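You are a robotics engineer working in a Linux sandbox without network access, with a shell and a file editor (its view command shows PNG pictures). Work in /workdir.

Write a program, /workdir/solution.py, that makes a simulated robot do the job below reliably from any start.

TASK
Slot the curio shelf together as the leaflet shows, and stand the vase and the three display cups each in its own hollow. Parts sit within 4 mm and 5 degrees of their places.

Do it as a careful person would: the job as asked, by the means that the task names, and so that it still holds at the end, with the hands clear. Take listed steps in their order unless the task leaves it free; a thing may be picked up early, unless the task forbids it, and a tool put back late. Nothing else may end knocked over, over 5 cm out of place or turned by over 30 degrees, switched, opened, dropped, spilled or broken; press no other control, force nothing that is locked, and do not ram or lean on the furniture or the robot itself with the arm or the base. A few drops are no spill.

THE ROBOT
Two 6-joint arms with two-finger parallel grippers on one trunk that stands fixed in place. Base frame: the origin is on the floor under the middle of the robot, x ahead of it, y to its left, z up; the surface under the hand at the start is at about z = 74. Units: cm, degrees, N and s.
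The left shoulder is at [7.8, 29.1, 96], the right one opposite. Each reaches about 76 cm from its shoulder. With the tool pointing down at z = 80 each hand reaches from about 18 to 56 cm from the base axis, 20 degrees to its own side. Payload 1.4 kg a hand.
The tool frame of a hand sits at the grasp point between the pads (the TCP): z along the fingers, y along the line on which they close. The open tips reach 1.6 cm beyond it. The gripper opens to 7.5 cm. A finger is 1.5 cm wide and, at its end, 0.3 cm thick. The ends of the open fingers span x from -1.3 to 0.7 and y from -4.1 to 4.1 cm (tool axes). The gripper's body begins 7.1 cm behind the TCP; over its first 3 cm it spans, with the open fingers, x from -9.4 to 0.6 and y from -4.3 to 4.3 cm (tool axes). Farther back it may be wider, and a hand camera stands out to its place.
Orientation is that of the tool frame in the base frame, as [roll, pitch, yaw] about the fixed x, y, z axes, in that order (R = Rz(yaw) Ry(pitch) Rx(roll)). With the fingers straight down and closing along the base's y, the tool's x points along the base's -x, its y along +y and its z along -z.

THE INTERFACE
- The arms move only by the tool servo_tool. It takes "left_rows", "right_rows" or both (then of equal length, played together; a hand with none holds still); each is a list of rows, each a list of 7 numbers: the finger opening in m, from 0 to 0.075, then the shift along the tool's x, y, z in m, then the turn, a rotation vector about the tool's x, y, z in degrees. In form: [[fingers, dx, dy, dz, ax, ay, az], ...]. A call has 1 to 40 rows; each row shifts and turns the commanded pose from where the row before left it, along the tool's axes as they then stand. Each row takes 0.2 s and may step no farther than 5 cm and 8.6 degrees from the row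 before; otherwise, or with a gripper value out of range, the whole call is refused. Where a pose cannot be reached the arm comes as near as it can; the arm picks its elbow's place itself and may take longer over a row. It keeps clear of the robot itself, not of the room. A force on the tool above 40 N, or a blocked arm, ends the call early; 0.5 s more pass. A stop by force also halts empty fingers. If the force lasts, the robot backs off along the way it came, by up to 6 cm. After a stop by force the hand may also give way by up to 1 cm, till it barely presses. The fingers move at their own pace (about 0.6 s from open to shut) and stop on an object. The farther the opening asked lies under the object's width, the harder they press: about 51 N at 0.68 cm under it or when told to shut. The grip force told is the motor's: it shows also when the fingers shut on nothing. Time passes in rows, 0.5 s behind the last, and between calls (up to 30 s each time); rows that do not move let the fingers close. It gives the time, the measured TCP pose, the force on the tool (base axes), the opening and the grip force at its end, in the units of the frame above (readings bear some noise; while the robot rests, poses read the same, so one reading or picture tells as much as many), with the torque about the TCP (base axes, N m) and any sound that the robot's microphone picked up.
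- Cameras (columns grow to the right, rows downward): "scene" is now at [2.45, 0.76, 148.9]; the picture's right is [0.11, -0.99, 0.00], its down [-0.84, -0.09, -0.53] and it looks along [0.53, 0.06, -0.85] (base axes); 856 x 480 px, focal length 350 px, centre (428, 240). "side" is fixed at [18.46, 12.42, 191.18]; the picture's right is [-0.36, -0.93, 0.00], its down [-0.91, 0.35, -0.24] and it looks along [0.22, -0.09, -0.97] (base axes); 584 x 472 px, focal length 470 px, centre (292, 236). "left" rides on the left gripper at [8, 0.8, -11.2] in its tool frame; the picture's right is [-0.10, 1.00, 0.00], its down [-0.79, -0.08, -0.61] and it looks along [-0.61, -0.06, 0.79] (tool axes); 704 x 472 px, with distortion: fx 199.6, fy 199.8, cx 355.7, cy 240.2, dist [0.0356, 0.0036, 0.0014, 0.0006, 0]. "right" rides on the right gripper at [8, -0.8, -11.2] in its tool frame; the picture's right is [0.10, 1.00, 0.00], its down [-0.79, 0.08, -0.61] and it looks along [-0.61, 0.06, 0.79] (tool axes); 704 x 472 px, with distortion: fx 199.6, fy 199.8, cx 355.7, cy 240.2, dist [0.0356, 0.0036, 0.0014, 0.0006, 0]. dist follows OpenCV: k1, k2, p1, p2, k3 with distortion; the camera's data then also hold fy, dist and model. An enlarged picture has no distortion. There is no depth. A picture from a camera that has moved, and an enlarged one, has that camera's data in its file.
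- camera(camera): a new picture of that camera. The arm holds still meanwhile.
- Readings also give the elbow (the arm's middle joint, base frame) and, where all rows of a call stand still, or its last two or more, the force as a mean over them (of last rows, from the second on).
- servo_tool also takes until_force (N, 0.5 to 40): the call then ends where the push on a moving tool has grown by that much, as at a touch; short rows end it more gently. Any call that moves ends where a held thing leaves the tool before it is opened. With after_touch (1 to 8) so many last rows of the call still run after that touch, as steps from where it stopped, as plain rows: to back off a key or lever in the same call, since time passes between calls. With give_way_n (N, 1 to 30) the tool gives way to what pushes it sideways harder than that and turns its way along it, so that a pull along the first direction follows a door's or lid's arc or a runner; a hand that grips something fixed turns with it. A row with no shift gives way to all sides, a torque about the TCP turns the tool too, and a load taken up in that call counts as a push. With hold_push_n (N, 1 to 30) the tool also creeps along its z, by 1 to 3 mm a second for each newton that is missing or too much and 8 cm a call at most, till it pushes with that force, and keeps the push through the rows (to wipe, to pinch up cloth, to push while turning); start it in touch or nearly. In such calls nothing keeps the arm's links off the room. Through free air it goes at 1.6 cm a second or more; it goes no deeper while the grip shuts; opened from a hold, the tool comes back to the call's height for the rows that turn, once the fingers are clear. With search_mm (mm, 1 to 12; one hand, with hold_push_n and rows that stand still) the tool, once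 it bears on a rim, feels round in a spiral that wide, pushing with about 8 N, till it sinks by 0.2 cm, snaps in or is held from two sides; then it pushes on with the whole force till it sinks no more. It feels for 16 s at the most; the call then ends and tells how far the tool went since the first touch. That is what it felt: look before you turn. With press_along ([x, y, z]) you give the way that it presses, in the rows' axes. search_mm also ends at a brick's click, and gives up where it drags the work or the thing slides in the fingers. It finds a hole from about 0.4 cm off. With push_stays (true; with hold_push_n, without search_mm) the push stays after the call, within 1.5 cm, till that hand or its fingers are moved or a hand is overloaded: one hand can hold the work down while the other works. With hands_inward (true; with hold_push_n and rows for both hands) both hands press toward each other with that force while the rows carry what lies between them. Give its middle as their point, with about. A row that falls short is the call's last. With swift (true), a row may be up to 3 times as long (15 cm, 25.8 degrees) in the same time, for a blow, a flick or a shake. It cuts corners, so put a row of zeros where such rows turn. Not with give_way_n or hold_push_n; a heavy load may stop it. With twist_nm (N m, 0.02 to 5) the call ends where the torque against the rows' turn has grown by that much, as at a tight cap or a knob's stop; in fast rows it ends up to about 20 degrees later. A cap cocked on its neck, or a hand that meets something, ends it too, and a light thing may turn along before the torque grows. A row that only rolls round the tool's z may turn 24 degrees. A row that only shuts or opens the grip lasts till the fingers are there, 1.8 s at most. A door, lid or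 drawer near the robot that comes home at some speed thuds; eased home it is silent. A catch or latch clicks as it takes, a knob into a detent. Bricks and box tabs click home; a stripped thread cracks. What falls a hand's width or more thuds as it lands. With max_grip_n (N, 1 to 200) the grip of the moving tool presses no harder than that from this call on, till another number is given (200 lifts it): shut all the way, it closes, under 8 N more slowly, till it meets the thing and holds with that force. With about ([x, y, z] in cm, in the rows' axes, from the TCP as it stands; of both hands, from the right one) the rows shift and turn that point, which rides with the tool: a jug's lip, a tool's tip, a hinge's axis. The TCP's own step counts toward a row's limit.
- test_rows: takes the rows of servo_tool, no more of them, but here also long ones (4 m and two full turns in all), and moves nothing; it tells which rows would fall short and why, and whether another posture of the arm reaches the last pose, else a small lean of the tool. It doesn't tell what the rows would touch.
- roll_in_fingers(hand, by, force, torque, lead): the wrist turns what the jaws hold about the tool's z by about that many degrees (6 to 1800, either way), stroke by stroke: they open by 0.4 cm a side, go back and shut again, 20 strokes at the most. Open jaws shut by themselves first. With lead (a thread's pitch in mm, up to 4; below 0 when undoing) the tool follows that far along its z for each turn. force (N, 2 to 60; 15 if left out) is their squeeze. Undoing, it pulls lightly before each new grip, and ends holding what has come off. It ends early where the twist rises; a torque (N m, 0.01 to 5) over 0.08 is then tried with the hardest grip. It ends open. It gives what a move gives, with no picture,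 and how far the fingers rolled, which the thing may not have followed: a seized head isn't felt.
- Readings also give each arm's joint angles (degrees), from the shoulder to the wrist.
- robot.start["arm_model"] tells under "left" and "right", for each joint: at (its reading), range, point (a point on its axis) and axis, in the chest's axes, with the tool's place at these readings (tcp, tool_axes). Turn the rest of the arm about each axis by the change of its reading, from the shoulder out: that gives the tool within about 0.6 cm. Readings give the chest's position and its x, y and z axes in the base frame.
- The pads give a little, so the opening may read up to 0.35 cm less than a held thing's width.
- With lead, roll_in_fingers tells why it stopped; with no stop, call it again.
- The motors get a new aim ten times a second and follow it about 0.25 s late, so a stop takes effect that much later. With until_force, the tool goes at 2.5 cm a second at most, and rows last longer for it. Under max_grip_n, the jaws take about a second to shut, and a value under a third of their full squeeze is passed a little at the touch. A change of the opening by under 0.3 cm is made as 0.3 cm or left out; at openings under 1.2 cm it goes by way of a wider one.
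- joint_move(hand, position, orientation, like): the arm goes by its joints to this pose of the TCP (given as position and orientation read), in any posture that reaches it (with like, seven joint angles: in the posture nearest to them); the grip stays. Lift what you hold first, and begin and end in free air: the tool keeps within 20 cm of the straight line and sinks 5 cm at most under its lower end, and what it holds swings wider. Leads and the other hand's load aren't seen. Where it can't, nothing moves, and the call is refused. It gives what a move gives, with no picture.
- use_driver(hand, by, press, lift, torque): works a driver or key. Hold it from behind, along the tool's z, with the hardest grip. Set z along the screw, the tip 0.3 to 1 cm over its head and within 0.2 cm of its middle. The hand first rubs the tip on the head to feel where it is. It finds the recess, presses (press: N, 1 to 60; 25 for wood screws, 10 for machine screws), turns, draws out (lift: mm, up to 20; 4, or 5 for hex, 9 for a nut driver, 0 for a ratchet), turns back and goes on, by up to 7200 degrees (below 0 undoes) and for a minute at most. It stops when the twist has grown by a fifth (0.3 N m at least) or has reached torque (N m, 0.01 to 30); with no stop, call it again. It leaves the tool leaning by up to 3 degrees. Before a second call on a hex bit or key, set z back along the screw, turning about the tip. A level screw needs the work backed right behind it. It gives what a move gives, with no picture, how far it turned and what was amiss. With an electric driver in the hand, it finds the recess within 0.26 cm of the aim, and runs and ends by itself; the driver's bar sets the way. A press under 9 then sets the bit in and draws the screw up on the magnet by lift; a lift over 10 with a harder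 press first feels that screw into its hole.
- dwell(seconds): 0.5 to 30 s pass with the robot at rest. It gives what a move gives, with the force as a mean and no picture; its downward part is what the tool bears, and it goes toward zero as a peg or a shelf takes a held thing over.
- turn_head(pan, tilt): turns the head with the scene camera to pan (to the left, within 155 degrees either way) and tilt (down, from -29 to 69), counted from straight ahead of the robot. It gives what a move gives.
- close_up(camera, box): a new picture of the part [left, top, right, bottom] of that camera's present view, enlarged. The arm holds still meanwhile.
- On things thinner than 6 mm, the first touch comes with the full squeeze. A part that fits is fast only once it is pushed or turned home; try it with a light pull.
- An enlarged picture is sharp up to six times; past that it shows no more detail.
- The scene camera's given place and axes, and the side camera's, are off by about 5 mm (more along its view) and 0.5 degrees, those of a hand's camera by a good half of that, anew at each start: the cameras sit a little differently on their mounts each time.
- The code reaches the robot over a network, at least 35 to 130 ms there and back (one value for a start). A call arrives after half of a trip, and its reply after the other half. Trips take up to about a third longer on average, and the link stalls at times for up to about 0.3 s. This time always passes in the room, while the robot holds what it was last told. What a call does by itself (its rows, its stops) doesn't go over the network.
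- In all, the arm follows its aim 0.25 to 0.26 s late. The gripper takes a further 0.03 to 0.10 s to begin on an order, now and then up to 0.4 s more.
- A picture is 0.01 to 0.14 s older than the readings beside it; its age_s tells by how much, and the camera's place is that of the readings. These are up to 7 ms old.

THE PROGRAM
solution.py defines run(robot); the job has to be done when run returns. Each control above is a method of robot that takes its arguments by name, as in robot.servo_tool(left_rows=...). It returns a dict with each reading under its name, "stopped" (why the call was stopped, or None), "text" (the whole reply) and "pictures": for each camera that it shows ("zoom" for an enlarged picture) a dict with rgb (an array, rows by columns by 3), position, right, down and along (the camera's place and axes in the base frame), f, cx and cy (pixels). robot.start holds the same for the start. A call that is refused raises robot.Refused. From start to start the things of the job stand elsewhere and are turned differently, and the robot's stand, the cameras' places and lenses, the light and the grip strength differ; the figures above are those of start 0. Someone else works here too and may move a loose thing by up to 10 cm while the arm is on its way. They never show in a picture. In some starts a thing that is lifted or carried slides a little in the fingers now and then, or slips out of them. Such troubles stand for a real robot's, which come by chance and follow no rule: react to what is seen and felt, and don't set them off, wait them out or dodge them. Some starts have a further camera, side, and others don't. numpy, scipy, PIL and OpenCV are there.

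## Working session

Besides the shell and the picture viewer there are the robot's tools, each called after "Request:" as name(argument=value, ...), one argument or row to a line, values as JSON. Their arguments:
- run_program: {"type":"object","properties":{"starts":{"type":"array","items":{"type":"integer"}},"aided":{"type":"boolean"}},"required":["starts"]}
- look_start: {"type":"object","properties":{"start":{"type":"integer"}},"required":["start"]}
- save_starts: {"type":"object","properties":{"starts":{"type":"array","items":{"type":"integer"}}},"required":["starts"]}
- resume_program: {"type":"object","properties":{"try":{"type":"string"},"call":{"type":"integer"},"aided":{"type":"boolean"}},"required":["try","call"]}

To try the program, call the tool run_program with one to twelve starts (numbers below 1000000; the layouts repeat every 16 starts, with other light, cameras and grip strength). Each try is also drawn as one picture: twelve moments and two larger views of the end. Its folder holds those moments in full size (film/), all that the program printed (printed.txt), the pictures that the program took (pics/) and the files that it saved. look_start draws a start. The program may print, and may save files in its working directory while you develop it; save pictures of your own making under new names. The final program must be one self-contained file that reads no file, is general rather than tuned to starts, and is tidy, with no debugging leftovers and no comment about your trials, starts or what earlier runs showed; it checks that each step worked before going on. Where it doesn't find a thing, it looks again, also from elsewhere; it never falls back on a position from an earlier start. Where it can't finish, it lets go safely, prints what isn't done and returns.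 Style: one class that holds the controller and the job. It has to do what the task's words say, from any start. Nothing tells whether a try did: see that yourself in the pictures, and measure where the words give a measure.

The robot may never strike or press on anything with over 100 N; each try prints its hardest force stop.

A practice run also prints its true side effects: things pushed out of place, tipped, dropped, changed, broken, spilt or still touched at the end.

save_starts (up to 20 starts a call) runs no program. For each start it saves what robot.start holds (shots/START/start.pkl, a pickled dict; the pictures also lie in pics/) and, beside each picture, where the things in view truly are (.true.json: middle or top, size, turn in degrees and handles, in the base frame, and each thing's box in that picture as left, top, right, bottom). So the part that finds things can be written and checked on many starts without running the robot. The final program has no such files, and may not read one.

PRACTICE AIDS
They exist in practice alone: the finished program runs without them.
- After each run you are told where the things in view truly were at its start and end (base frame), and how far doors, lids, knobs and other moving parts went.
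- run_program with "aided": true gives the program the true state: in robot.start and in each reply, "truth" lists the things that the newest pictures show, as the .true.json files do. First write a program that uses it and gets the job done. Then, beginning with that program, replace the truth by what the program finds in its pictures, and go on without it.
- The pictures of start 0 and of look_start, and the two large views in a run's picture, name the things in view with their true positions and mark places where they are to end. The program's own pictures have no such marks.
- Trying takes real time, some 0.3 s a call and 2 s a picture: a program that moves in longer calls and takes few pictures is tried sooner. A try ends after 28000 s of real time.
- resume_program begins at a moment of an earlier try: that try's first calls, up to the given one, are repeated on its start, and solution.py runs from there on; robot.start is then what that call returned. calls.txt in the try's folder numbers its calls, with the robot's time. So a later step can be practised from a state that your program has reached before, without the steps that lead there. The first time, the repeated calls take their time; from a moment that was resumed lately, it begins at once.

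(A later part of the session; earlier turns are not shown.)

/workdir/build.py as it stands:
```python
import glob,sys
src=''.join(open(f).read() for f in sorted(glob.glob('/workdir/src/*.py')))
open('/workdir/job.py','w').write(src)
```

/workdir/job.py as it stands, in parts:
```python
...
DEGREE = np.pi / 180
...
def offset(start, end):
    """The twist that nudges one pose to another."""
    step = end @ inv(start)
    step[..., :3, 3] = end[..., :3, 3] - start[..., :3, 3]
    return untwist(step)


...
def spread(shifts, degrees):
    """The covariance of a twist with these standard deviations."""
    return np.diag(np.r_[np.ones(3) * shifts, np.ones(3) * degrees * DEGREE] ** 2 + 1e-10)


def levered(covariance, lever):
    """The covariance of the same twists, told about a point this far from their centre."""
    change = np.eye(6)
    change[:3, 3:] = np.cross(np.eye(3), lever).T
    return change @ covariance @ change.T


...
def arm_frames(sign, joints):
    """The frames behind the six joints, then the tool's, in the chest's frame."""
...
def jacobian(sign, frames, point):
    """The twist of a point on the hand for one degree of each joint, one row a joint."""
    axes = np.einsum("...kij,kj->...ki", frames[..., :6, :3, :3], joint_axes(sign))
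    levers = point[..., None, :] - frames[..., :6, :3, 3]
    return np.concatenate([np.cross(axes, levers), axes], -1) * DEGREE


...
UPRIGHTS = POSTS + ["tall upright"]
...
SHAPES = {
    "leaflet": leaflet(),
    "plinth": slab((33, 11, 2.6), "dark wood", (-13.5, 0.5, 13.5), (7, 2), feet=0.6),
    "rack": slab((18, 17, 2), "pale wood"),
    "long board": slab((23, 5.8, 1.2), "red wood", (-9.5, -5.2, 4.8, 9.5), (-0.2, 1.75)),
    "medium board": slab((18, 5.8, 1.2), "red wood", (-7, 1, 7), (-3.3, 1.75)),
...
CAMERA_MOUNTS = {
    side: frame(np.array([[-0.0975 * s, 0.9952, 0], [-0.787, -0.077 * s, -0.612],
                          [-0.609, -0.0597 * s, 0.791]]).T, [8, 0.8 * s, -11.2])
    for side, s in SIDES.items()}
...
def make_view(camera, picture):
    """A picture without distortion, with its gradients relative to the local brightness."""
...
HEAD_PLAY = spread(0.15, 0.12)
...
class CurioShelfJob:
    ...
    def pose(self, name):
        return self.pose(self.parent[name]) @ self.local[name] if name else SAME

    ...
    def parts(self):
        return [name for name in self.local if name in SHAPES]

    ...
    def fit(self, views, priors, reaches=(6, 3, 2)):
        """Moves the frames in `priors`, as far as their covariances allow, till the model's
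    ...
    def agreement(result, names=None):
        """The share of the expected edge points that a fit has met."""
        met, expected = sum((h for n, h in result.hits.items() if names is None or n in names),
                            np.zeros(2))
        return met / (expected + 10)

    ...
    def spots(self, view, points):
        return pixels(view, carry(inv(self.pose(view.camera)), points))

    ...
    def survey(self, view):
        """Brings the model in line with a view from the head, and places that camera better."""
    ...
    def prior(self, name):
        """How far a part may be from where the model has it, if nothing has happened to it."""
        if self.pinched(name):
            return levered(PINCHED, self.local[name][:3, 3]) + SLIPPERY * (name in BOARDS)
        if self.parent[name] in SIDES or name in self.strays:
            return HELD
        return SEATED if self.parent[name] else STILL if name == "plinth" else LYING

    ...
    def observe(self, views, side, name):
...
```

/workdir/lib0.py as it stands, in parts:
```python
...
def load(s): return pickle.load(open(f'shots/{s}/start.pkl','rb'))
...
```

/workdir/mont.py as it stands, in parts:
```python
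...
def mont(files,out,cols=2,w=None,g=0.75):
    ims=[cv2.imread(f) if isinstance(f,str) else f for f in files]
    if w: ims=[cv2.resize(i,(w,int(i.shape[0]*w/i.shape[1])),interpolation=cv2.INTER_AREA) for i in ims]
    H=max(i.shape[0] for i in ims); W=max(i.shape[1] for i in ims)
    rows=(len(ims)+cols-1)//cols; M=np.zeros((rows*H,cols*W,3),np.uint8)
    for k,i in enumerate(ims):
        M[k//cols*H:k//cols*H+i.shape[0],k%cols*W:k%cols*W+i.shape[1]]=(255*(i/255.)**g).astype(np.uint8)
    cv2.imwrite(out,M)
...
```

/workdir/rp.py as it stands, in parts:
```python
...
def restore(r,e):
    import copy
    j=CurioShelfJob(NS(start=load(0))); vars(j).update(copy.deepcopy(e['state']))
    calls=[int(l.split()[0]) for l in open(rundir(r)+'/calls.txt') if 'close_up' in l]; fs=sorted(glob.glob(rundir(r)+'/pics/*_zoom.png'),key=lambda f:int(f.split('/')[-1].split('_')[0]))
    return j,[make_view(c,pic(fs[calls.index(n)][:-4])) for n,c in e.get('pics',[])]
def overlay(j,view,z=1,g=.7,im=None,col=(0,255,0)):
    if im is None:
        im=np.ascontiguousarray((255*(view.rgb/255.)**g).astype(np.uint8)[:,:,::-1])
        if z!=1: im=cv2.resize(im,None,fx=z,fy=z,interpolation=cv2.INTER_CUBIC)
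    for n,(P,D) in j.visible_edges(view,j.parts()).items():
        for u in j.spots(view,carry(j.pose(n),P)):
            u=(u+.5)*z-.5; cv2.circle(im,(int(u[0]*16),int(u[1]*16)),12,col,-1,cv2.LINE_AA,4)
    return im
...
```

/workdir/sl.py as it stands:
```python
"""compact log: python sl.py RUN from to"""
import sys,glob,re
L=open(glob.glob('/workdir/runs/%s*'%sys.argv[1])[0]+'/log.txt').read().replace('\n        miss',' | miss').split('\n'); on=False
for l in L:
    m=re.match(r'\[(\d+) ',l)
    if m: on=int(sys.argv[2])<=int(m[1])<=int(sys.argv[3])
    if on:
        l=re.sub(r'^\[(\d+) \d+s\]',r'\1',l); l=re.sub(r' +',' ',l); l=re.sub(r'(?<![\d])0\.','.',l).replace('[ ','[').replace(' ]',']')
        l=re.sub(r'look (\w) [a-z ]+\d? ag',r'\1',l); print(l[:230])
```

```bash
cd /workdir && cat > tr.py <<'E'
"""truth track: python tr.py RUN_startS 'name' a b"""
import sys,pickle,glob
log=pickle.load(open(glob.glob(f'runs/{sys.argv[1]}*/log.pkl')[0],'rb')); a,b=map(int,sys.argv[3:5]); last=None
for e in log:
    if a<=e['n']<=b and 'truth' in e:
        r=[(t['centre'],t.get('yaw'),t.get('tilt')) for t in e['truth'] if t['name'].startswith(sys.argv[2])]
        if r and r!=last: print(e['n'],r); last=r
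E
python tr.py 021_start46 tall 78 330;python tr.py 021_start46 'shelf plinth' 78 330; python tr.py 021_start46 long 285 320; python rp.py 021_start46 82 85 294 297
```

```text
78 [([56.2, -23.6, 82.6], -95.0, 0)]
85 [([55.7, -23.8, 85.5], -95.0, 2)]
88 [([46.7, 24.3, 86.8], -77.0, 0)]
91 [([46.4, 24.6, 84.6], -77.0, 2)]
94 [([46.6, 24.7, 83.5], -77.0, 3)]
97 [([46.6, 24.7, 83.3], -77.0, 3)]
101 [([45.5, 24.3, 86.7], -76.0, 0)]
104 [([46.1, 24.6, 86.2], -76.0, 2)]
107 [([46.4, 24.6, 84.8], -76.0, 2)]
110 [([46.6, 24.7, 83.3], -77.0, 3)]
113 [([46.5, 24.7, 83.4], -77.0, 3)]
116 [([46.6, 24.7, 83.3], -77.0, 3)]
120 [([46.9, 24.8, 83.2], -76.0, 0)]
294 [([47.1, 24.7, 83.3], -76.0, 1)]
297 [([47.0, 24.6, 83.2], -76.0, 1)]
304 [([47.0, 24.8, 83.2], -76.0, 0)]
310 [([47.2, 24.8, 83.3], -76.0, 2)]
313 [([47.0, 24.5, 83.2], -76.0, 2)]
320 [([46.9, 24.7, 83.2], -76.0, 0)]
329 [([47.0, 24.4, 83.2], -76.0, 3)]
78 [([50.2, 11.7, 75.3], 104.0, 0)]
285 [([49.1, 15.9, 93.9], 105.0, 1)]
288 [([48.9, 15.4, 92.5], 104.0, 1)]
291 [([49.0, 15.5, 92.4], 104.0, 1)]
294 [([49.2, 15.4, 91.2], 104.0, 4)]
297 [([49.2, 15.2, 91.0], 104.0, 4)]
300 [([49.3, 15.2, 91.0], 104.0, 3)]
304 [([48.7, 15.5, 94.2], 103.0, 1)]
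307 [([48.7, 15.5, 92.6], 104.0, 2)]
310 [([49.1, 15.5, 91.2], 104.0, 4)]
313 [([49.2, 15.0, 91.0], 103.0, 4)]
316 [([49.2, 14.9, 90.8], 103.0, 3)]
320 [([48.7, 15.8, 94.3], 103.0, 2)]
```

```bash
cd /workdir && cat rp.py t11.py t12.py seq.py
```

```text
"""replay: python rp.py RUN [call numbers] -> overlays in v/a.png (before=red, after=green)"""
import sys,glob,pickle,cv2,numpy as np
exec(open('/workdir/build.py').read())
from job import *; from lib0 import load,pic; from mont import mont; from types import SimpleNamespace as NS
np.set_printoptions(precision=2,suppress=True,linewidth=200)
def rundir(r): return glob.glob('/workdir/runs/%s*'%r)[0]
def log(r): return pickle.load(open(rundir(r)+'/log.pkl','rb'))
def restore(r,e):
    import copy
    j=CurioShelfJob(NS(start=load(0))); vars(j).update(copy.deepcopy(e['state']))
    calls=[int(l.split()[0]) for l in open(rundir(r)+'/calls.txt') if 'close_up' in l]; fs=sorted(glob.glob(rundir(r)+'/pics/*_zoom.png'),key=lambda f:int(f.split('/')[-1].split('_')[0]))
    return j,[make_view(c,pic(fs[calls.index(n)][:-4])) for n,c in e.get('pics',[])]
def overlay(j,view,z=1,g=.7,im=None,col=(0,255,0)):
    if im is None:
        im=np.ascontiguousarray((255*(view.rgb/255.)**g).astype(np.uint8)[:,:,::-1])
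        if z!=1: im=cv2.resize(im,None,fx=z,fy=z,interpolation=cv2.INTER_CUBIC)
    for n,(P,D) in j.visible_edges(view,j.parts()).items():
        for u in j.spots(view,carry(j.pose(n),P)):
            u=(u+.5)*z-.5; cv2.circle(im,(int(u[0]*16),int(u[1]*16)),12,col,-1,cv2.LINE_AA,4)
    return im
if __name__=='__main__':
    r=sys.argv[1]; ims=[]
    for e in log(r):
        if 'pics' in e and str(e['n']) in sys.argv[2:]:
            j,views=restore(r,e); j.local=e['after']
            for v in views:
                im=overlay(j,v); im=im if v.camera=='scene' else np.ascontiguousarray(im[::-1,::-1]); cv2.putText(im,str(e['n']),(5,20),0,.7,(0,255,255),2); ims.append(im)
    mont(ims,'/workdir/v/a.png',cols=2,g=1)
"""zoomed crops around the looked-at part: python t11.py RUN n.. [z=3] [new] -> v/a.png"""
from rp import *
r=sys.argv[1]; ims=[]; ims2=[]; o=dict(a.split('=') for a in sys.argv if '=' in a); z=float(o.get('z',2)); W,H=int(o.get('w',190)),int(o.get('h',190))
for e in log(r):
    if 'pics' in e and str(e['n']) in sys.argv[2:]:
        j,views=restore(r,e); name=e['args'][1]
        if 'new' in sys.argv: j.observe(views,*e['args'][:2])
        else: j.local=e['after']
        for v,L in zip(views,(ims,ims2)):
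            im=overlay(j,v,z=z,g=.6); c=j.spots(v,j.pose(name)[None,:3,3])[0]*z
            im=cv2.getRectSubPix(im,(2*W,2*H),(round(c[0]),round(c[1]))); im=np.ascontiguousarray(im if v.camera=='scene' else im[::-1,::-1]); cv2.putText(im,str(e['n']),(5,20),0,.7,(0,255,255),2); L.append(im)
mont(ims+ims2,'v/a.png',cols=int(o.get('c',4)),g=1)
from rp import *
import devjob,time
r=sys.argv[1]
for e in log(r):
    if 'pics' in e and (len(sys.argv)<3 or str(e['n']) in sys.argv[2:]):
        j,views=restore(r,e); j.__class__=devjob.Dev; j.robot=NS(n=e['n'],truth=e['truth'],pics=[0,0]); j.log=[]; t=time.time()
        a=e['args']; res=j.observe(views,*a[:2])
"""sequential replay of held-part looks with gauge-corrected truth errors: python seq.py [-v] RUN.."""
from rp import *
import devjob,time,os
from multiprocessing import Pool
def tname(n): return devjob.TRUE.get(n,'display cup' if 'cup' in n else n[:13])
def true(j,truth,n,G=SAME):
    c=[t for t in truth if t['name']==tname(n)]
    return min(c,key=lambda t:norm(t['centre']-carry(G,j.pose(n)[None,:3,3])[0])) if c else None
def gauge(j,truth):
    P=[(j.pose(n)[:3,3],np.array(t['centre'])) for n in j.parts() if j.parent[n] not in SIDES and (t:=true(j,truth,n)) and n not in('leaflet','rack')]
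    P=np.array([p for p in P if norm(p[0]-p[1])<2.5]); a,b=P[:,0],P[:,1]; w=np.ones(len(a))
    for _ in range(4):
        ma,mb=w@a/w.sum(),w@b/w.sum(); A,B=a-ma,b-mb; th=np.arctan2(w@(A[:,0]*B[:,1]-A[:,1]*B[:,0]),w@(A[:,0]*B[:,0]+A[:,1]*B[:,1]))
        G=shift(*mb)@turn(Z,th/DEGREE)@shift(*-ma); w=1/(1+(norm(carry(G,a)-b,axis=1)/.15)**2)
    return G
def one(r):
    out=[]; mine=None; G=SAME; prev=None; lines=[]; centre={}
    for e in log(r):
        if 'survey' in e:
            j,_=restore(r,e); j.local=e['after']; j.parent={n:j.parent.get(n) for n in j.local}
            if len(j.parts())>10 and e['state']['built'] and 'plinth' in j.local:
                try: G=gauge(j,e['truth'])
                except Exception: pass
            elif not e['state']['built']:
                for n in UPRIGHTS: j.parent[n]=e['state']['parent'].get(n,'rack')
                G=gauge(j,e['truth'])
        if 'pics' not in e: continue
        side,name=e['args'][:2]
        if e['state']['parent'][name]!=side or not KIND(name): prev=None; continue
        j,views=restore(r,e); old=j.local[name]
        d=centre.get(side,j.local[side+' camera'][1,3])-j.local[side+' camera'][1,3]; j.local[side+' camera']=shift(y=d)@j.local[side+' camera']; j.local[side]=j.local[side]@shift(y=-d)
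        if prev is not None and prev[0]==(side,name):
            S=inv(prev[1])@old; S=min(symmetries(name),key=lambda s:norm(s-S)); j.local[name]=prev[2]@S
        res=j.observe(views,side,name); prev=((side,name),e['after'][name],j.local[name]); centre[side]=j.local[side+' camera'][1,3]
        t=true(j,e['truth'],name,G); P=true(j,e['truth'],'plinth',G)
        if t and P and len(views)>1:
            Pp=carry(G,j.pose('plinth')[None,:3,3])[0]; d=Pp-P['centre']; d=d*(np.abs(d)>.12)
            err=rotate(inv(G@j.pose('plinth')),carry(G,j.pose(name)[None,:3,3])[0]-t['centre']-d)
            out.append(np.r_[err,j.agreement(res,[name])]); lines.append('%s %d %s ag %.2f err %s chg %s'%(r,e['n'],name,out[-1][3],err,offset(old,j.local[name])*[1,1,1,57,57,57]))
    return r+str({s:round(float(c-.8*SIDES[s]),2) for s,c in centre.items()}),np.array(out).reshape(-1,4),lines
K=os.environ.get('K','upright'); KIND=lambda n:K in n
if __name__=='__main__':
    rs=[d.split('/')[-1] for a in sys.argv[1:] if a[0]!='-' for d in sorted(glob.glob('runs/%s*'%a))]
    with Pool(2) as p:
        for r,o,lines in p.imap(one,rs):
            if '-v' in sys.argv: print('\n'.join(l for l,x in zip(lines,o) if '-a' in sys.argv or np.abs(x[:3]).max()>.2))
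            if len(o): print(r,len(o),'mean',o.mean(0),'rms',np.sqrt((o[:,:3]**2).mean(0)),'>.2: %d'%(np.abs(o[:,:3]).max(1)>.2).sum(),flush=True)
```

View /workdir/v/a.png

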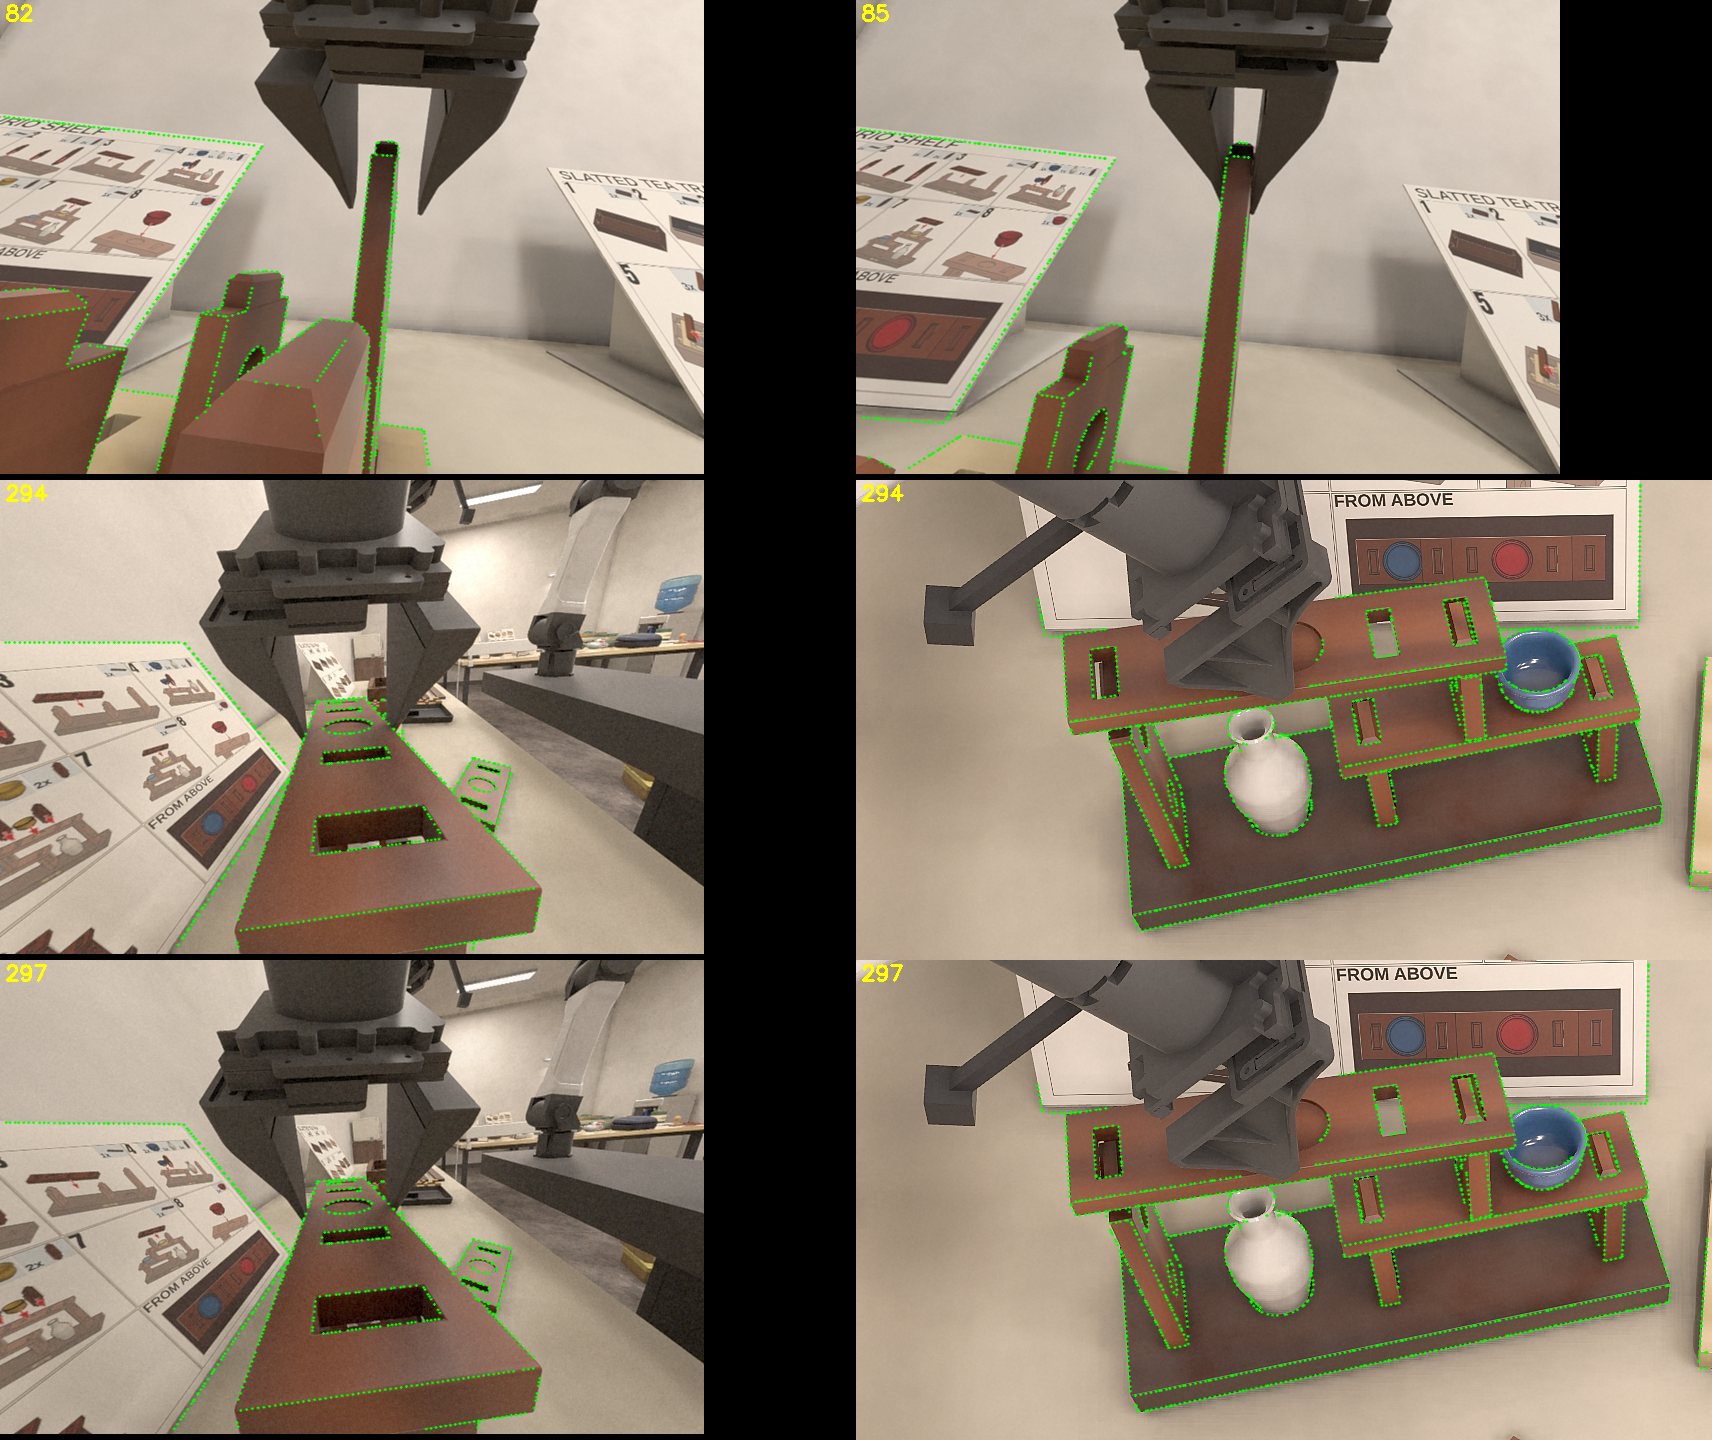

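```bash
cd /workdir && cat > t22.py <<'E'
from rp import *
r=sys.argv[1]
class V(CurioShelfJob):
    def refit(s,views,priors,name,result,doubt,lead):
        b=s.local[name]; f=super().refit(views,priors,name,result,doubt,lead); print('  refit lead',lead,'%.2f -> %.2f'%(s.agreement(result,[name]),s.agreement(f,[name])),offset(b,s.local[name])*[1,1,1,57,57,57]); return f
for e in log(r):
    if 'pics' in e and str(e['n']) in sys.argv[2:]:
        j,views=restore(r,e); j.__class__=V; print(e['n'],j.local[e['args'][1]][:3,3],j.local[e['args'][0]+' camera'][:3,3]); j.observe(views,*e['args'][:2])
E
python t22.py 021_start46 85 88 91 94; cat > t23.py <<'E'
"""joint stiffness from logs"""
from rp import *
D=[]
for d in sorted(glob.glob('runs/021*')):
    for e in log(d[5:]):
        if 'pics' not in e: continue
        side=e['args'][0]; a=e['state']['arms'][side]; r=e['state']['reading']; fr=arm_frames(a.sign,a.joints); J=jacobian(a.sign,fr,fr[-1][:3,3])/DEGREE
        tau=J[:,:3]@np.array(r[side+'_wrist_force'])/100+J[:,3:]@np.array(r[side+'_moment'])
        D.append(np.r_[a.command-a.joints,tau,len(D),int(d[-2:]),a.sign])
D=np.array(D); pickle.dump(D,open('v/stiff.pkl','wb'))
for s in sorted(set(D[:,13])):
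  for g in (1,-1):
    E=D[(D[:,13]==s)&(D[:,14]==g)]; x=np.diff(E[:,:6],axis=0); y=np.diff(E[:,6:12],axis=0); out=[]
    for k in range(6):
        m=np.abs(x[:,k])>.3; p=np.median(y[m,k]/x[m,k]); out.append('%.3f(%.2f)'%(p,np.corrcoef(x[m,k],y[m,k])[0,1]))
    print(s,g,len(E),*out)
E
python t23.py
```

```text
85 [ 5.14 -0.02  2.29] [  8.    -0.93 -11.2 ]
  refit lead 0.03 0.72 -> 0.72 [ 0.  0.  0. -0.  0. -0.]
  refit lead 0.1 0.72 -> 0.84 [-0.52  0.15  0.54 -1.11 -1.14 -0.13]
88 [4.63 0.04 2.78] [  8.    -1.06 -11.2 ]
  refit lead 0.03 0.56 -> 0.56 [ 0.  0.  0. -0. -0.  0.]
  refit lead 0.1 0.56 -> 0.88 [-0.01  0.05 -0.   -1.17  0.67 -0.36]
91 [4.66 0.03 2.73] [  8.    -1.07 -11.2 ]
  refit lead 0.03 0.48 -> 0.56 [ 0.28 -0.11 -0.46  0.03  5.79 -0.04]
  refit lead 0.1 0.56 -> 0.88 [ 0.14  0.14  0.48 -1.09 -4.7  -0.26]
94 [5.06 0.02 2.79] [  8.    -1.06 -11.2 ]
  refit lead 0.03 0.53 -> 0.62 [ 0.03 -0.02 -0.05  0.01  0.61 -0.03]
  refit lead 0.1 0.62 -> 0.87 [-0.08  0.07  0.09 -0.96 -0.58 -0.24]
32.0 1 103 -0.147(-0.40) -0.635(-0.81) -0.862(-0.81) -0.232(-0.28) -0.074(-0.16) -0.023(-0.13)
32.0 -1 55 -0.587(-0.28) -0.469(-0.62) -0.760(-0.68) 0.094(0.14) -0.026(0.12) 0.074(0.40)
33.0 1 77 -0.995(-0.79) -0.613(-0.87) -1.069(-0.89) -0.096(-0.27) 0.011(-0.02) 0.016(0.23)
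33.0 -1 72 -0.310(-0.58) -0.721(-0.74) -0.891(-0.69) -0.163(-0.40) 0.011(0.37) -0.006(0.01)
36.0 1 44 -0.913(-0.19) -0.765(-0.90) -0.644(-0.70) -0.098(-0.41) -0.015(-0.47) 0.035(0.23)
36.0 -1 16 -2.249(-0.98) -0.526(-0.74) -0.124(-0.57) -0.136(-0.52) 0.390(0.73) -0.005(-0.21)
39.0 1 57 -0.621(-0.42) -0.910(-0.86) -1.135(-0.86) -0.061(0.09) -0.119(-0.31) -0.014(-0.05)
39.0 -1 84 -0.633(-0.76) -0.421(-0.71) -0.987(-0.67) -0.250(-0.35) -0.008(-0.07) 0.075(0.45)
41.0 1 113 -0.213(-0.50) -0.594(-0.80) -1.065(-0.91) -0.197(-0.03) -0.168(-0.28) -0.043(-0.42)
41.0 -1 90 -0.724(-0.66) -0.705(-0.73) -0.783(-0.70) -0.180(-0.19) 0.114(0.14) -0.009(0.02)
43.0 1 85 -0.874(-0.71) -0.614(-0.79) -1.265(-0.88) -0.260(-0.37) 0.091(0.15) -0.088(-0.52)
43.0 -1 64 -0.457(-0.01) -0.738(-0.65) -0.801(-0.56) -0.284(-0.10) -0.054(-0.39) -0.009(0.11)
44.0 1 82 -0.085(-0.02) -0.514(-0.72) -0.502(-0.59) -0.026(-0.39) -0.014(-0.60) -0.030(-0.05)
44.0 -1 80 -0.048(-0.41) -0.735(-0.83) -0.596(-0.82) -0.083(-0.30) -0.084(-0.01) -0.040(-0.14)
46.0 1 69 -0.721(-0.73) -0.689(-0.84) -0.776(-0.83) -0.313(-0.15) -0.008(0.11) -0.108(-0.31)
46.0 -1 52 -0.498(-0.35) -0.774(-0.80) -0.858(-0.85) -0.066(-0.26) -0.030(0.19) 0.132(0.71)
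```

```bash
cd /workdir && cat > t24.py <<'E'
"""tilt of pinched parts relative to the nominal camera mount"""
from rp import *
from multiprocessing import Pool
def one(r):
    out={}; seen={}
    for e in log(r):
        if 'pics' not in e: continue
        side,name=e['args'][:2]; st=e['state']
        if st['parent'][name]!=side or st['arms'][side].grip.width!=1.2: continue
        seen[name,side]=seen.get((name,side),0)+1
        if seen[name,side] not in (2,3): continue
        j,views=restore(r,e); j.local=e['after']
        pr={side:spread(.2,.4),name:levered(spread((.05,.2,.05),(1,1.5,1)),j.local[name][:3,3]),'scene':HEAD_PLAY,**{n:j.prior(n) for n in j.parts() if n not in(name,'leaflet')}}
        res=j.fit(views,pr); L=CAMERA_MOUNTS[side]@inv(j.local[side+' camera'])@j.local[name]; n=L[:3,0 if name in UPRIGHTS else 2]; n=n*np.sign(n[1])
        out.setdefault(side,[]).append('%s%+.1f,%+.1f,%+.2f'%(name[0] if 'board' not in name else 'B',n[2]*57,n[0]*57,n@L[:3,3]))
    return '\n'.join(r[-2:]+s[0]+' '+' '.join(v[:10]) for s,v in out.items())
with Pool(2) as p:
    for x in p.imap(one,[d[5:] for d in sorted(glob.glob('runs/021*'))]): print(x)
E
OMP_NUM_THREADS=1 python t24.py
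```

```text
32l s+0.2,-0.3,+0.10 s-0.0,-0.3,+0.09 s+0.2,-0.0,+0.09 s-0.0,-0.1,+0.09 s+0.1,-0.0,+0.14 s+0.1,-0.1,+0.12 s+0.0,-0.1,+0.09 s+0.1,-0.1,+0.10 s+0.1,-0.2,+0.11 s+0.0,-0.1,+0.10
32r t-0.9,+0.8,+0.30 t+0.5,+0.3,+0.23 B+0.2,-0.2,+0.21 B+0.2,-0.2,+0.22 B+0.2,-0.0,+0.20 B+0.2,-0.0,+0.20 s+0.4,+0.1,+0.19 s-0.2,+0.2,+0.20 s-1.6,+0.8,+0.25 B-1.0,-0.1,+0.12
33r s+0.2,+0.2,+0.14 s+0.5,+0.2,+0.15 s+0.6,+0.1,+0.14 t+0.4,+0.9,+0.33 t+0.3,+1.1,+0.34 B+0.1,+0.2,+0.12 B+0.1,+0.1,+0.12 s+0.6,+0.3,+0.16 B+0.1,-0.0,+0.14 B+0.1,+0.0,+0.15
33l s+0.1,+0.1,+0.08 s+0.2,+0.0,+0.07 s-0.1,+0.0,+0.08 s+0.1,-0.1,+0.07 s+0.1,-0.0,+0.08 s+0.1,-0.1,+0.08
36l s-0.3,+0.0,-0.13 s-0.1,+0.0,-0.13 s+0.5,+0.2,-0.14 s+0.0,+0.4,-0.12 t-0.2,+0.1,-0.11 t-0.2,+0.1,-0.12
36r t-0.7,+1.5,+0.27 B-0.8,-0.0,+0.11 B-0.8,-0.0,+0.11
39r s-0.1,+0.4,-0.11 s-0.1,+0.5,-0.12 s+0.3,+0.5,-0.11 s+0.4,+0.6,-0.11 t-0.1,+0.2,-0.14 t-0.0,+0.1,-0.14 s-0.3,+0.2,-0.12 s-0.2,+0.2,-0.12 s+0.2,+0.5,-0.12 s+0.1,+0.5,-0.12
39l B+0.3,+0.2,-0.01 B+0.2,+0.2,-0.01 B+0.2,-0.0,-0.09 B+0.3,-0.1,-0.10
41r s-0.0,-0.0,+0.08 s-0.1,+0.0,+0.09 s+0.1,-0.1,+0.09 t-1.1,+0.7,+0.16 t+0.1,-0.0,+0.11 B+0.3,+0.0,+0.10 B+0.2,-0.0,+0.10 s+0.2,-0.1,+0.08 B+0.3,-0.1,+0.07 B+0.2,-0.1,+0.05
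41l s+0.4,-0.3,+0.09 s+0.3,-0.2,+0.09 s+0.5,-0.1,+0.09 s+0.2,-0.6,+0.08 s+0.2,-0.2,+0.05 s+0.2,-0.0,+0.07
43l s-0.2,-0.1,+0.14 s-0.1,-0.1,+0.14 s-0.1,-0.1,+0.15 s-0.0,-0.1,+0.16
43r s-0.1,+0.0,-0.37 s-0.0,-0.1,-0.38 t-0.1,-0.0,-0.37 t-0.1,+0.0,-0.37 s-0.3,+0.2,-0.38 B-0.4,-0.1,-0.45 B-0.3,-0.1,-0.43 s-0.1,-0.2,-0.36 s-0.1,-0.1,-0.37 s-0.1,+0.3,-0.36
44r s-0.2,+0.5,+0.17 s+0.0,+0.2,+0.16 s-0.8,+0.4,+0.17 s-1.2,+0.8,+0.18 t+0.1,+0.0,+0.14 t-0.0,+0.1,+0.14 B-1.0,+0.2,+0.18 s+0.1,+0.0,+0.16 s-0.0,+0.0,+0.16 B-0.8,-0.3,+0.15
44l B-0.3,+0.3,-0.09 B+0.2,+0.3,-0.08
46r s+0.0,+0.3,+0.17 s+0.4,-0.2,+0.13 s-0.0,-0.0,+0.13 s-0.2,-0.1,+0.13 t-1.3,+0.4,+0.27 t-1.2,+0.5,+0.27 B-0.0,+0.2,+0.14 B-0.0,+0.2,+0.14 s-0.1,+0.0,+0.16 s-0.1,+0.1,+0.16
```

```bash
cd /workdir
python sl.py 021_start41 350 380 | cut -c1-200; python sl.py 021_start41 575 622 | cut -c1-200
```

```text
350 l .80/.77 hand [-.07 .06 -.01] .6° part [-.02 -.01 .] .0°
352 l .76/.77 hand [-.07 .15 .03] .1° part [.18 -.04 -.] .0°
354 l .72/.74 hand [-.05 .02 -.01] .1° part [.01 .03 -.] .0°
355 width 4.87 19.9
357 l .68/.71 hand [-.1 .1 -.16] .5° part [.02 -.01 -.13] .3°
357 PLACE left yellow cup on None
361 l .66/.85 hand [-.15 .2 -.1] .6° part [. . -.] .2° err [-. -.07 -.03] | miss .20 above [3.41 3.41] lean 1.2 at [-.1 -.21]
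364 l .72/.85 hand [.09 .09 .05] .4° part [-.01 .02 .06] .6° err [-.08 .06 -.07] | miss .21 above [.87 .87] lean .9 at [-.11 .16]
367 l .69/.86 hand [-.01 .03 -.02] .1° part [-. . .] .1° err [-.08 .09 .04] | miss .08 above [.88 .88] lean .2 at [-.06 .05]
370 l .66/.82 hand [.11 .06 .15] .3° part [-.07 -.01 .08] .1° err [-.02 .21 .1] | miss .09 above [.14 .14] lean .1 at [.09 -.01]
374 l .75/.82 hand [-.1 -.03 -.17] .3° part [-.03 -.08 .] .0° err [-.13 .05 -.04] | miss .08 above [. .] lean .0 at [.06 -.06]
374 placed real 1159s robot 1014s
379 SURVEY 1s missing [] built 8 off {}
379 TAKE right yellow cup w 5.1 at [.26 -.45 1.19] q [41. 35. 140. -51. 74. -8.]
576 l .76/.76 hand [-.43 -.25 .22] 1.0° part [.04 -.01 -.] .0°
578 l .85/.85 hand [-.23 -.1 -.16] 1.1° part [-. .01 -.] .0°
580 l .85/.85 hand [.01 -.01 .04] .1° part [-.03 .03 -.] .0°
582 l .65/.65 hand [.26 .2 -.07] .7° part [.01 -. -.] .0°
583 width 4.98 18.0
585 l .72/.72 hand [. . .] .0° part [.02 .02 -.09] .2°
585 PLACE left red cup on None
589 l .69/.75 hand [.35 .03 .13] 1.0° part [.01 -.01 -.05] .3° err [.12 .29 .27] | miss .48 above [3.71 3.71] lean 1.1 at [.46 -.12]
592 l .60/.73 hand [.01 .06 -.06] .1° part [-.03 -. .03] .0° err [.16 .26 .27] | miss .07 above [.81 .81] lean .1 at [-.07 .03]
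595 l .60/.73 hand [. .13 .07] .3° part [-.02 -.01 .07] .1° err [.11 .23 .2] | miss .04 above [.24 .24] lean .5 at [. -.03]
598 l .55/.67 hand [.02 .03 -.01] .0° part [.03 . -.01] 1.5° err [.15 .29 .2] | miss .31 above [.24 .24] lean .6 at [.16 -.27]
601 l .58/.66 hand [.12 .02 -.04] .7° part [-. -.01 -.07] .6° err [.05 .37 .14] | miss .66 above [.18 .18] lean .9 at [.44 -.46]
602 NOT IN real 1853s robot 1631s
602 PLACE left red cup on None
605 l .58/.71 hand [.05 .12 -.12] .5° part [.03 .02 .04] .6° err [-.06 .11 .1] | miss .50 above [2.74 2.74] lean 2.0 at [.43 .23]
608 l .56/.67 hand [-.03 .07 .18] .5° part [.01 . -.02] .0° err [-.15 .05 .26] | miss .16 above [1.1 1.1] lean .5 at [.11 .1]
611 l .58/.66 hand [.02 .02 .01] .1° part [-.02 -.01 .02] .2° err [-.16 .07 .29] | miss .10 above [.93 .93] lean .4 at [.02 -.11]
614 l .60/.63 hand [-.01 .02 .] .1° part [.05 .01 -.14] .5° err [-.19 .01 .33] | miss .07 above [.37 .37] lean .4 at [.05 -.05]
617 l .64/.64 hand [-.01 .02 .02] .1° part [.04 .01 -.12] .7° err [-.2 -.06 .37] | miss .12 above [.41 .41] lean .8 at [.05 -.09]
620 l .61/.64 hand [-.07 -.05 -.05] .2° part [.03 -. -.08] .6° err [-.19 -.19 .34] | miss .20 above [.38 .38] lean 1.4 at [-.07 -.16]
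621 NOT IN real 1908s robot 1681s
621 PLACE left red cup on None
```

```bash
cd /workdir && grep -n -E "TAKE|HANDOVER|!!|Setback" runs/021_start44/log.txt | sed -n '4,26p' | cut -c1-330; sed -n '203,206p;244,247p' runs/021_start44/calls.txt | cut -c1-250; ls runs/021_start44/film | head -20
```

```text
70:[113 214s] TAKE right medium board w 5.8 at [-3.49 -0.    1.33] q [68. 50. 82. 33. 87. -7.]
76:[122 238s] HANDOVER medium board [ 30.68 -13.76  95.39] cost 9.4
78:[124 245s] TAKE left medium board w 1.2 at [ 2.14 -1.9   0.  ] q [ 66.   8. 127. -15.  84. -91.]
84:[139 274s] HANDOVER medium board [33.23 -0.58 98.81] cost 15.0
86:[141 281s] TAKE right medium board w 1.35 at [ 8.32 -0.24  1.35] q [ 20.   9. 128.  41.  29.  77.]
92:[156 315s] HANDOVER medium board [ 29.52   3.84 104.92] cost 9.5
94:[159 327s] TAKE left medium board w 1.2 at [2.77 1.98 0.  ] q [  67.  -21.  134.   17.  129. -106.]
95:   !! call 161 ["left hand out of reach, approached as far as the arm can: row 20 (row 20: the arm would meet the robot's body; short by 0.4 cm and 2.0 degrees)", 'the left forearm leant on something, up to 22 N'] [96.0, -18.4, 0.0, 109.0, 76.3, 148.2, -52.7] [40.6, 19.0, 0.0, 67.4, 61.3, 46.0, -81.8]
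96:   !! call 162 ['the left forearm leant on something, up to 23 N'] [85.2, -16.0, 0.0, 102.3, 77.5, 140.8, -43.1] [40.7, 19.1, 0.0, 67.4, 61.3, 46.0, -81.8]
97:Setback: the left arm stopped: out of reach.
98:   !! call 164 ['the left forearm leant on something, up to 9 N'] [94.7, -11.9, 0.0, 92.1, 87.0, 142.4, -26.2] [40.7, 19.1, 0.0, 67.5, 61.2, 46.0, -81.8]
99:   !! call 165 ['the left forearm leant on something, up to 9 N'] [94.7, -11.8, 0.0, 92.1, 87.0, 142.4, -26.2] [40.7, 21.3, 0.0, 56.5, 68.8, 46.1, -81.5]
100:   !! call 166 ['the left forearm leant on something, up to 7 N'] [6.4, -9.7, 0.0, 66.3, 51.7, 95.2, -3.4] [40.7, 21.4, 0.0, 56.3, 68.8, 46.1, -81.5]
102:[171 362s] HANDOVER medium board [29.72 -3.53 94.79] cost 7.9
104:[173 371s] TAKE left medium board w 1.2 at [0.27 1.98 0.  ] q [  70.    1.  130.   12.  121. -109.]
111:[191 410s] HANDOVER medium board [ 28.04  -4.11 100.21] cost 11.6
113:[193 419s] TAKE right medium board w 1.2 at [-2.23 -1.98  0.  ] q [ 26. -37. 158. -14.  35. -48.]
118:   !! call 204 ["left hand out of reach, approached as far as the arm can: row 1 (row 1: the arm can't take that pose from this posture; short by 0.0 cm and 3.0 degrees)"] [43.5, -12.2, 0.0, 144.6, -21.2, 51.6, -46.1] [29.5, -35.4, 0.0, 154.4, -9.8, 39.4, -48.4]
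119:Setback: the left arm stopped: out of reach.
121:[213 461s] HANDOVER medium board [ 28.04  -4.11 100.21] cost 6.1
123:[215 470s] TAKE left medium board w 1.2 at [2.77 1.98 0.  ] q [ 42.  -4. 151. -43.  52. -43.]
130:[232 504s] HANDOVER medium board [ 28.04  -4.11 100.21] cost 11.1
132:[234 509s] TAKE right medium board w 1.2 at [-2.23 -1.98  0.  ] q [ 29. -30. 149.  -3.  37. -57.]
203 440.2 s servo_tool
204 441.6 s servo_tool
205 442.6 s servo_tool
206 445.6 s servo_tool
244 531.5 s servo_tool
245 532.9 s servo_tool
246 533.9 s servo_tool
247 536.8 s servo_tool
00_0s.png
01_49s.png
02_82s.png
03_130s.png
04_200s.png
05_291s.png
06_371s.png
07_523s.png
08_729s.png
09_947s.png
10_1053s.png
11_1171s.png
```

View /workdir/runs/021_start44/film.png

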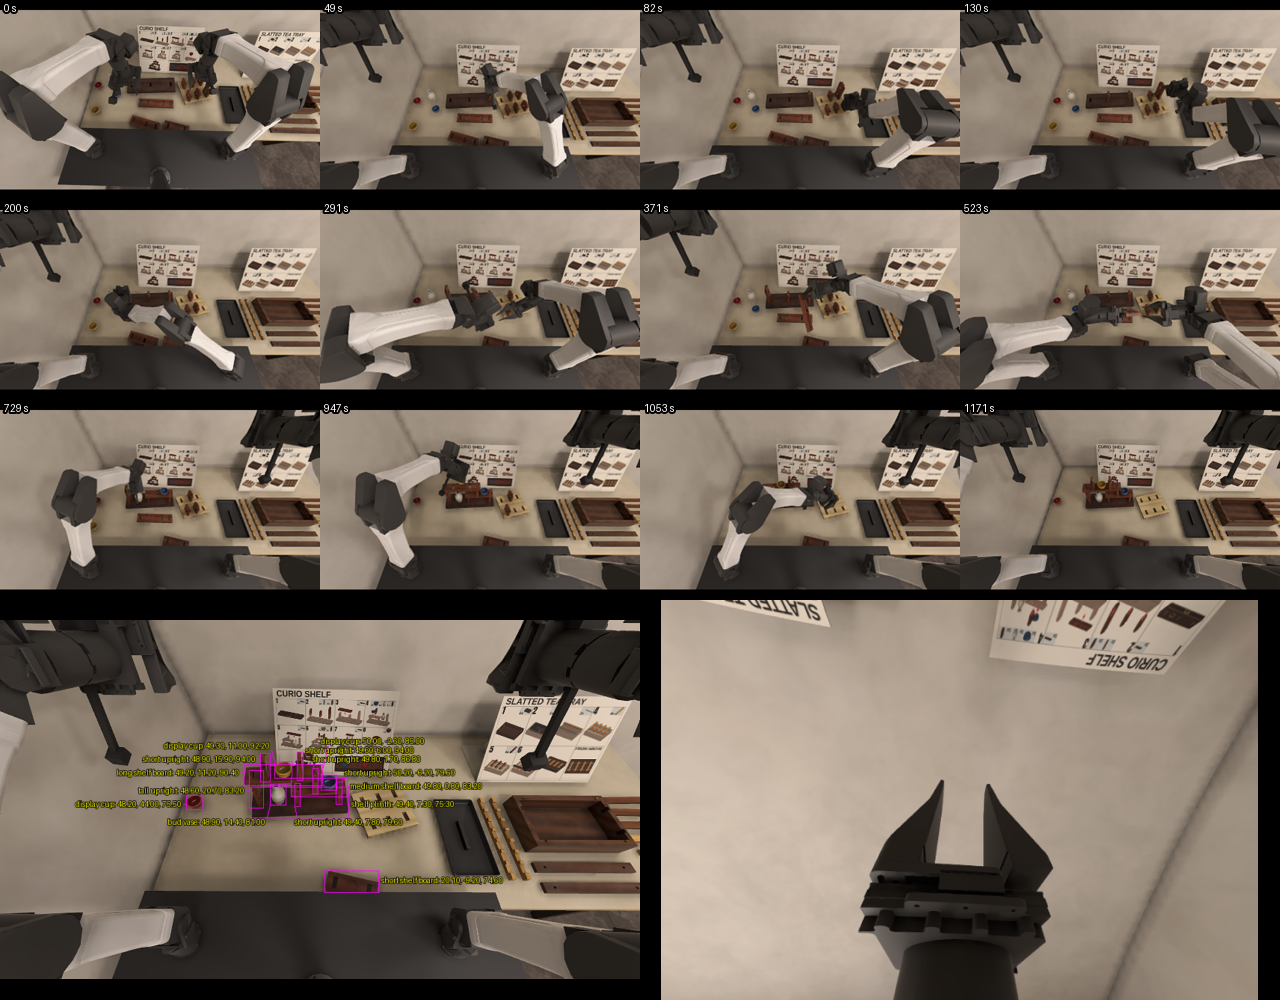

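```bash
cd /workdir && cat > t25.py <<'E'
"""replay surveys: python t25.py RUN n.. -> v/a.png crop"""
from rp import *
r=sys.argv[1]; ims=[]
class V(CurioShelfJob):
    def refit(s,views,priors,name,result,doubt,lead):
        b=s.local[name]; f=super().refit(views,priors,name,result,doubt,lead); print('  refit',name,'%.2f -> %.2f'%(s.agreement(result,[name]),s.agreement(f,[name])),offset(b,s.local[name])*[1,1,1,57,57,57]); return f
    def lose(s,n): print('  lose',n); super().lose(n)
for e in log(r):
    if 'survey' in e and str(e['n']) in sys.argv[2:]:
        j,_=restore(r,e); j.__class__=V; jp,fo,c=e['survey']; v=make_view('scene',dict(rgb=cv2.imdecode(jp,1),f=fo,cx=c[0],cy=c[1]))
        res=j.fit([v],{'scene':HEAD_PLAY,**{n:j.prior(n) for n in j.parts()}}); print(e['n'],{n[:7]:'%.2f/%d'%(j.agreement(res,[n]),res.hits.get(n,(0,0))[1]) for n in j.built.values()})
        j.survey(v); print('  built',len(j.built),'strays',list(j.strays),'missing',[n for n in SHAPES if n not in j.local])
        c=j.spots(v,j.pose('plinth')[None,:3,3]+[0,0,10])[0]*1.5; ims.append(cv2.getRectSubPix(overlay(j,v,z=1.5),(800,600),(round(c[0]),round(c[1]))))
mont(ims,'v/a.png',cols=2,g=1)
E
python t25.py 021_start32 530; python - <<'E'
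import cv2
a=cv2.imread('/workdir/v/a.png'); b=cv2.imread('/workdir/start0/pics/000_scene.png'); b=cv2.resize((255*(b[300:480,228:628]/255.)**.5).astype('uint8'),None,fx=2,fy=2)
import numpy as np
cv2.imwrite('/workdir/v/a.png',np.vstack([a[:,:800],b]))
E
```

```text
530 {'short u': '0.36/45', 'tall up': '0.46/52', 'medium ': '0.71/137', 'blue cu': '0.79/47', 'vase': '0.44/42', 'long bo': '0.75/177', 'yellow ': '0.81/44', 'short b': '0.75/155', 'red cup': '0.78/59'}
  built 13 strays [] missing []
```

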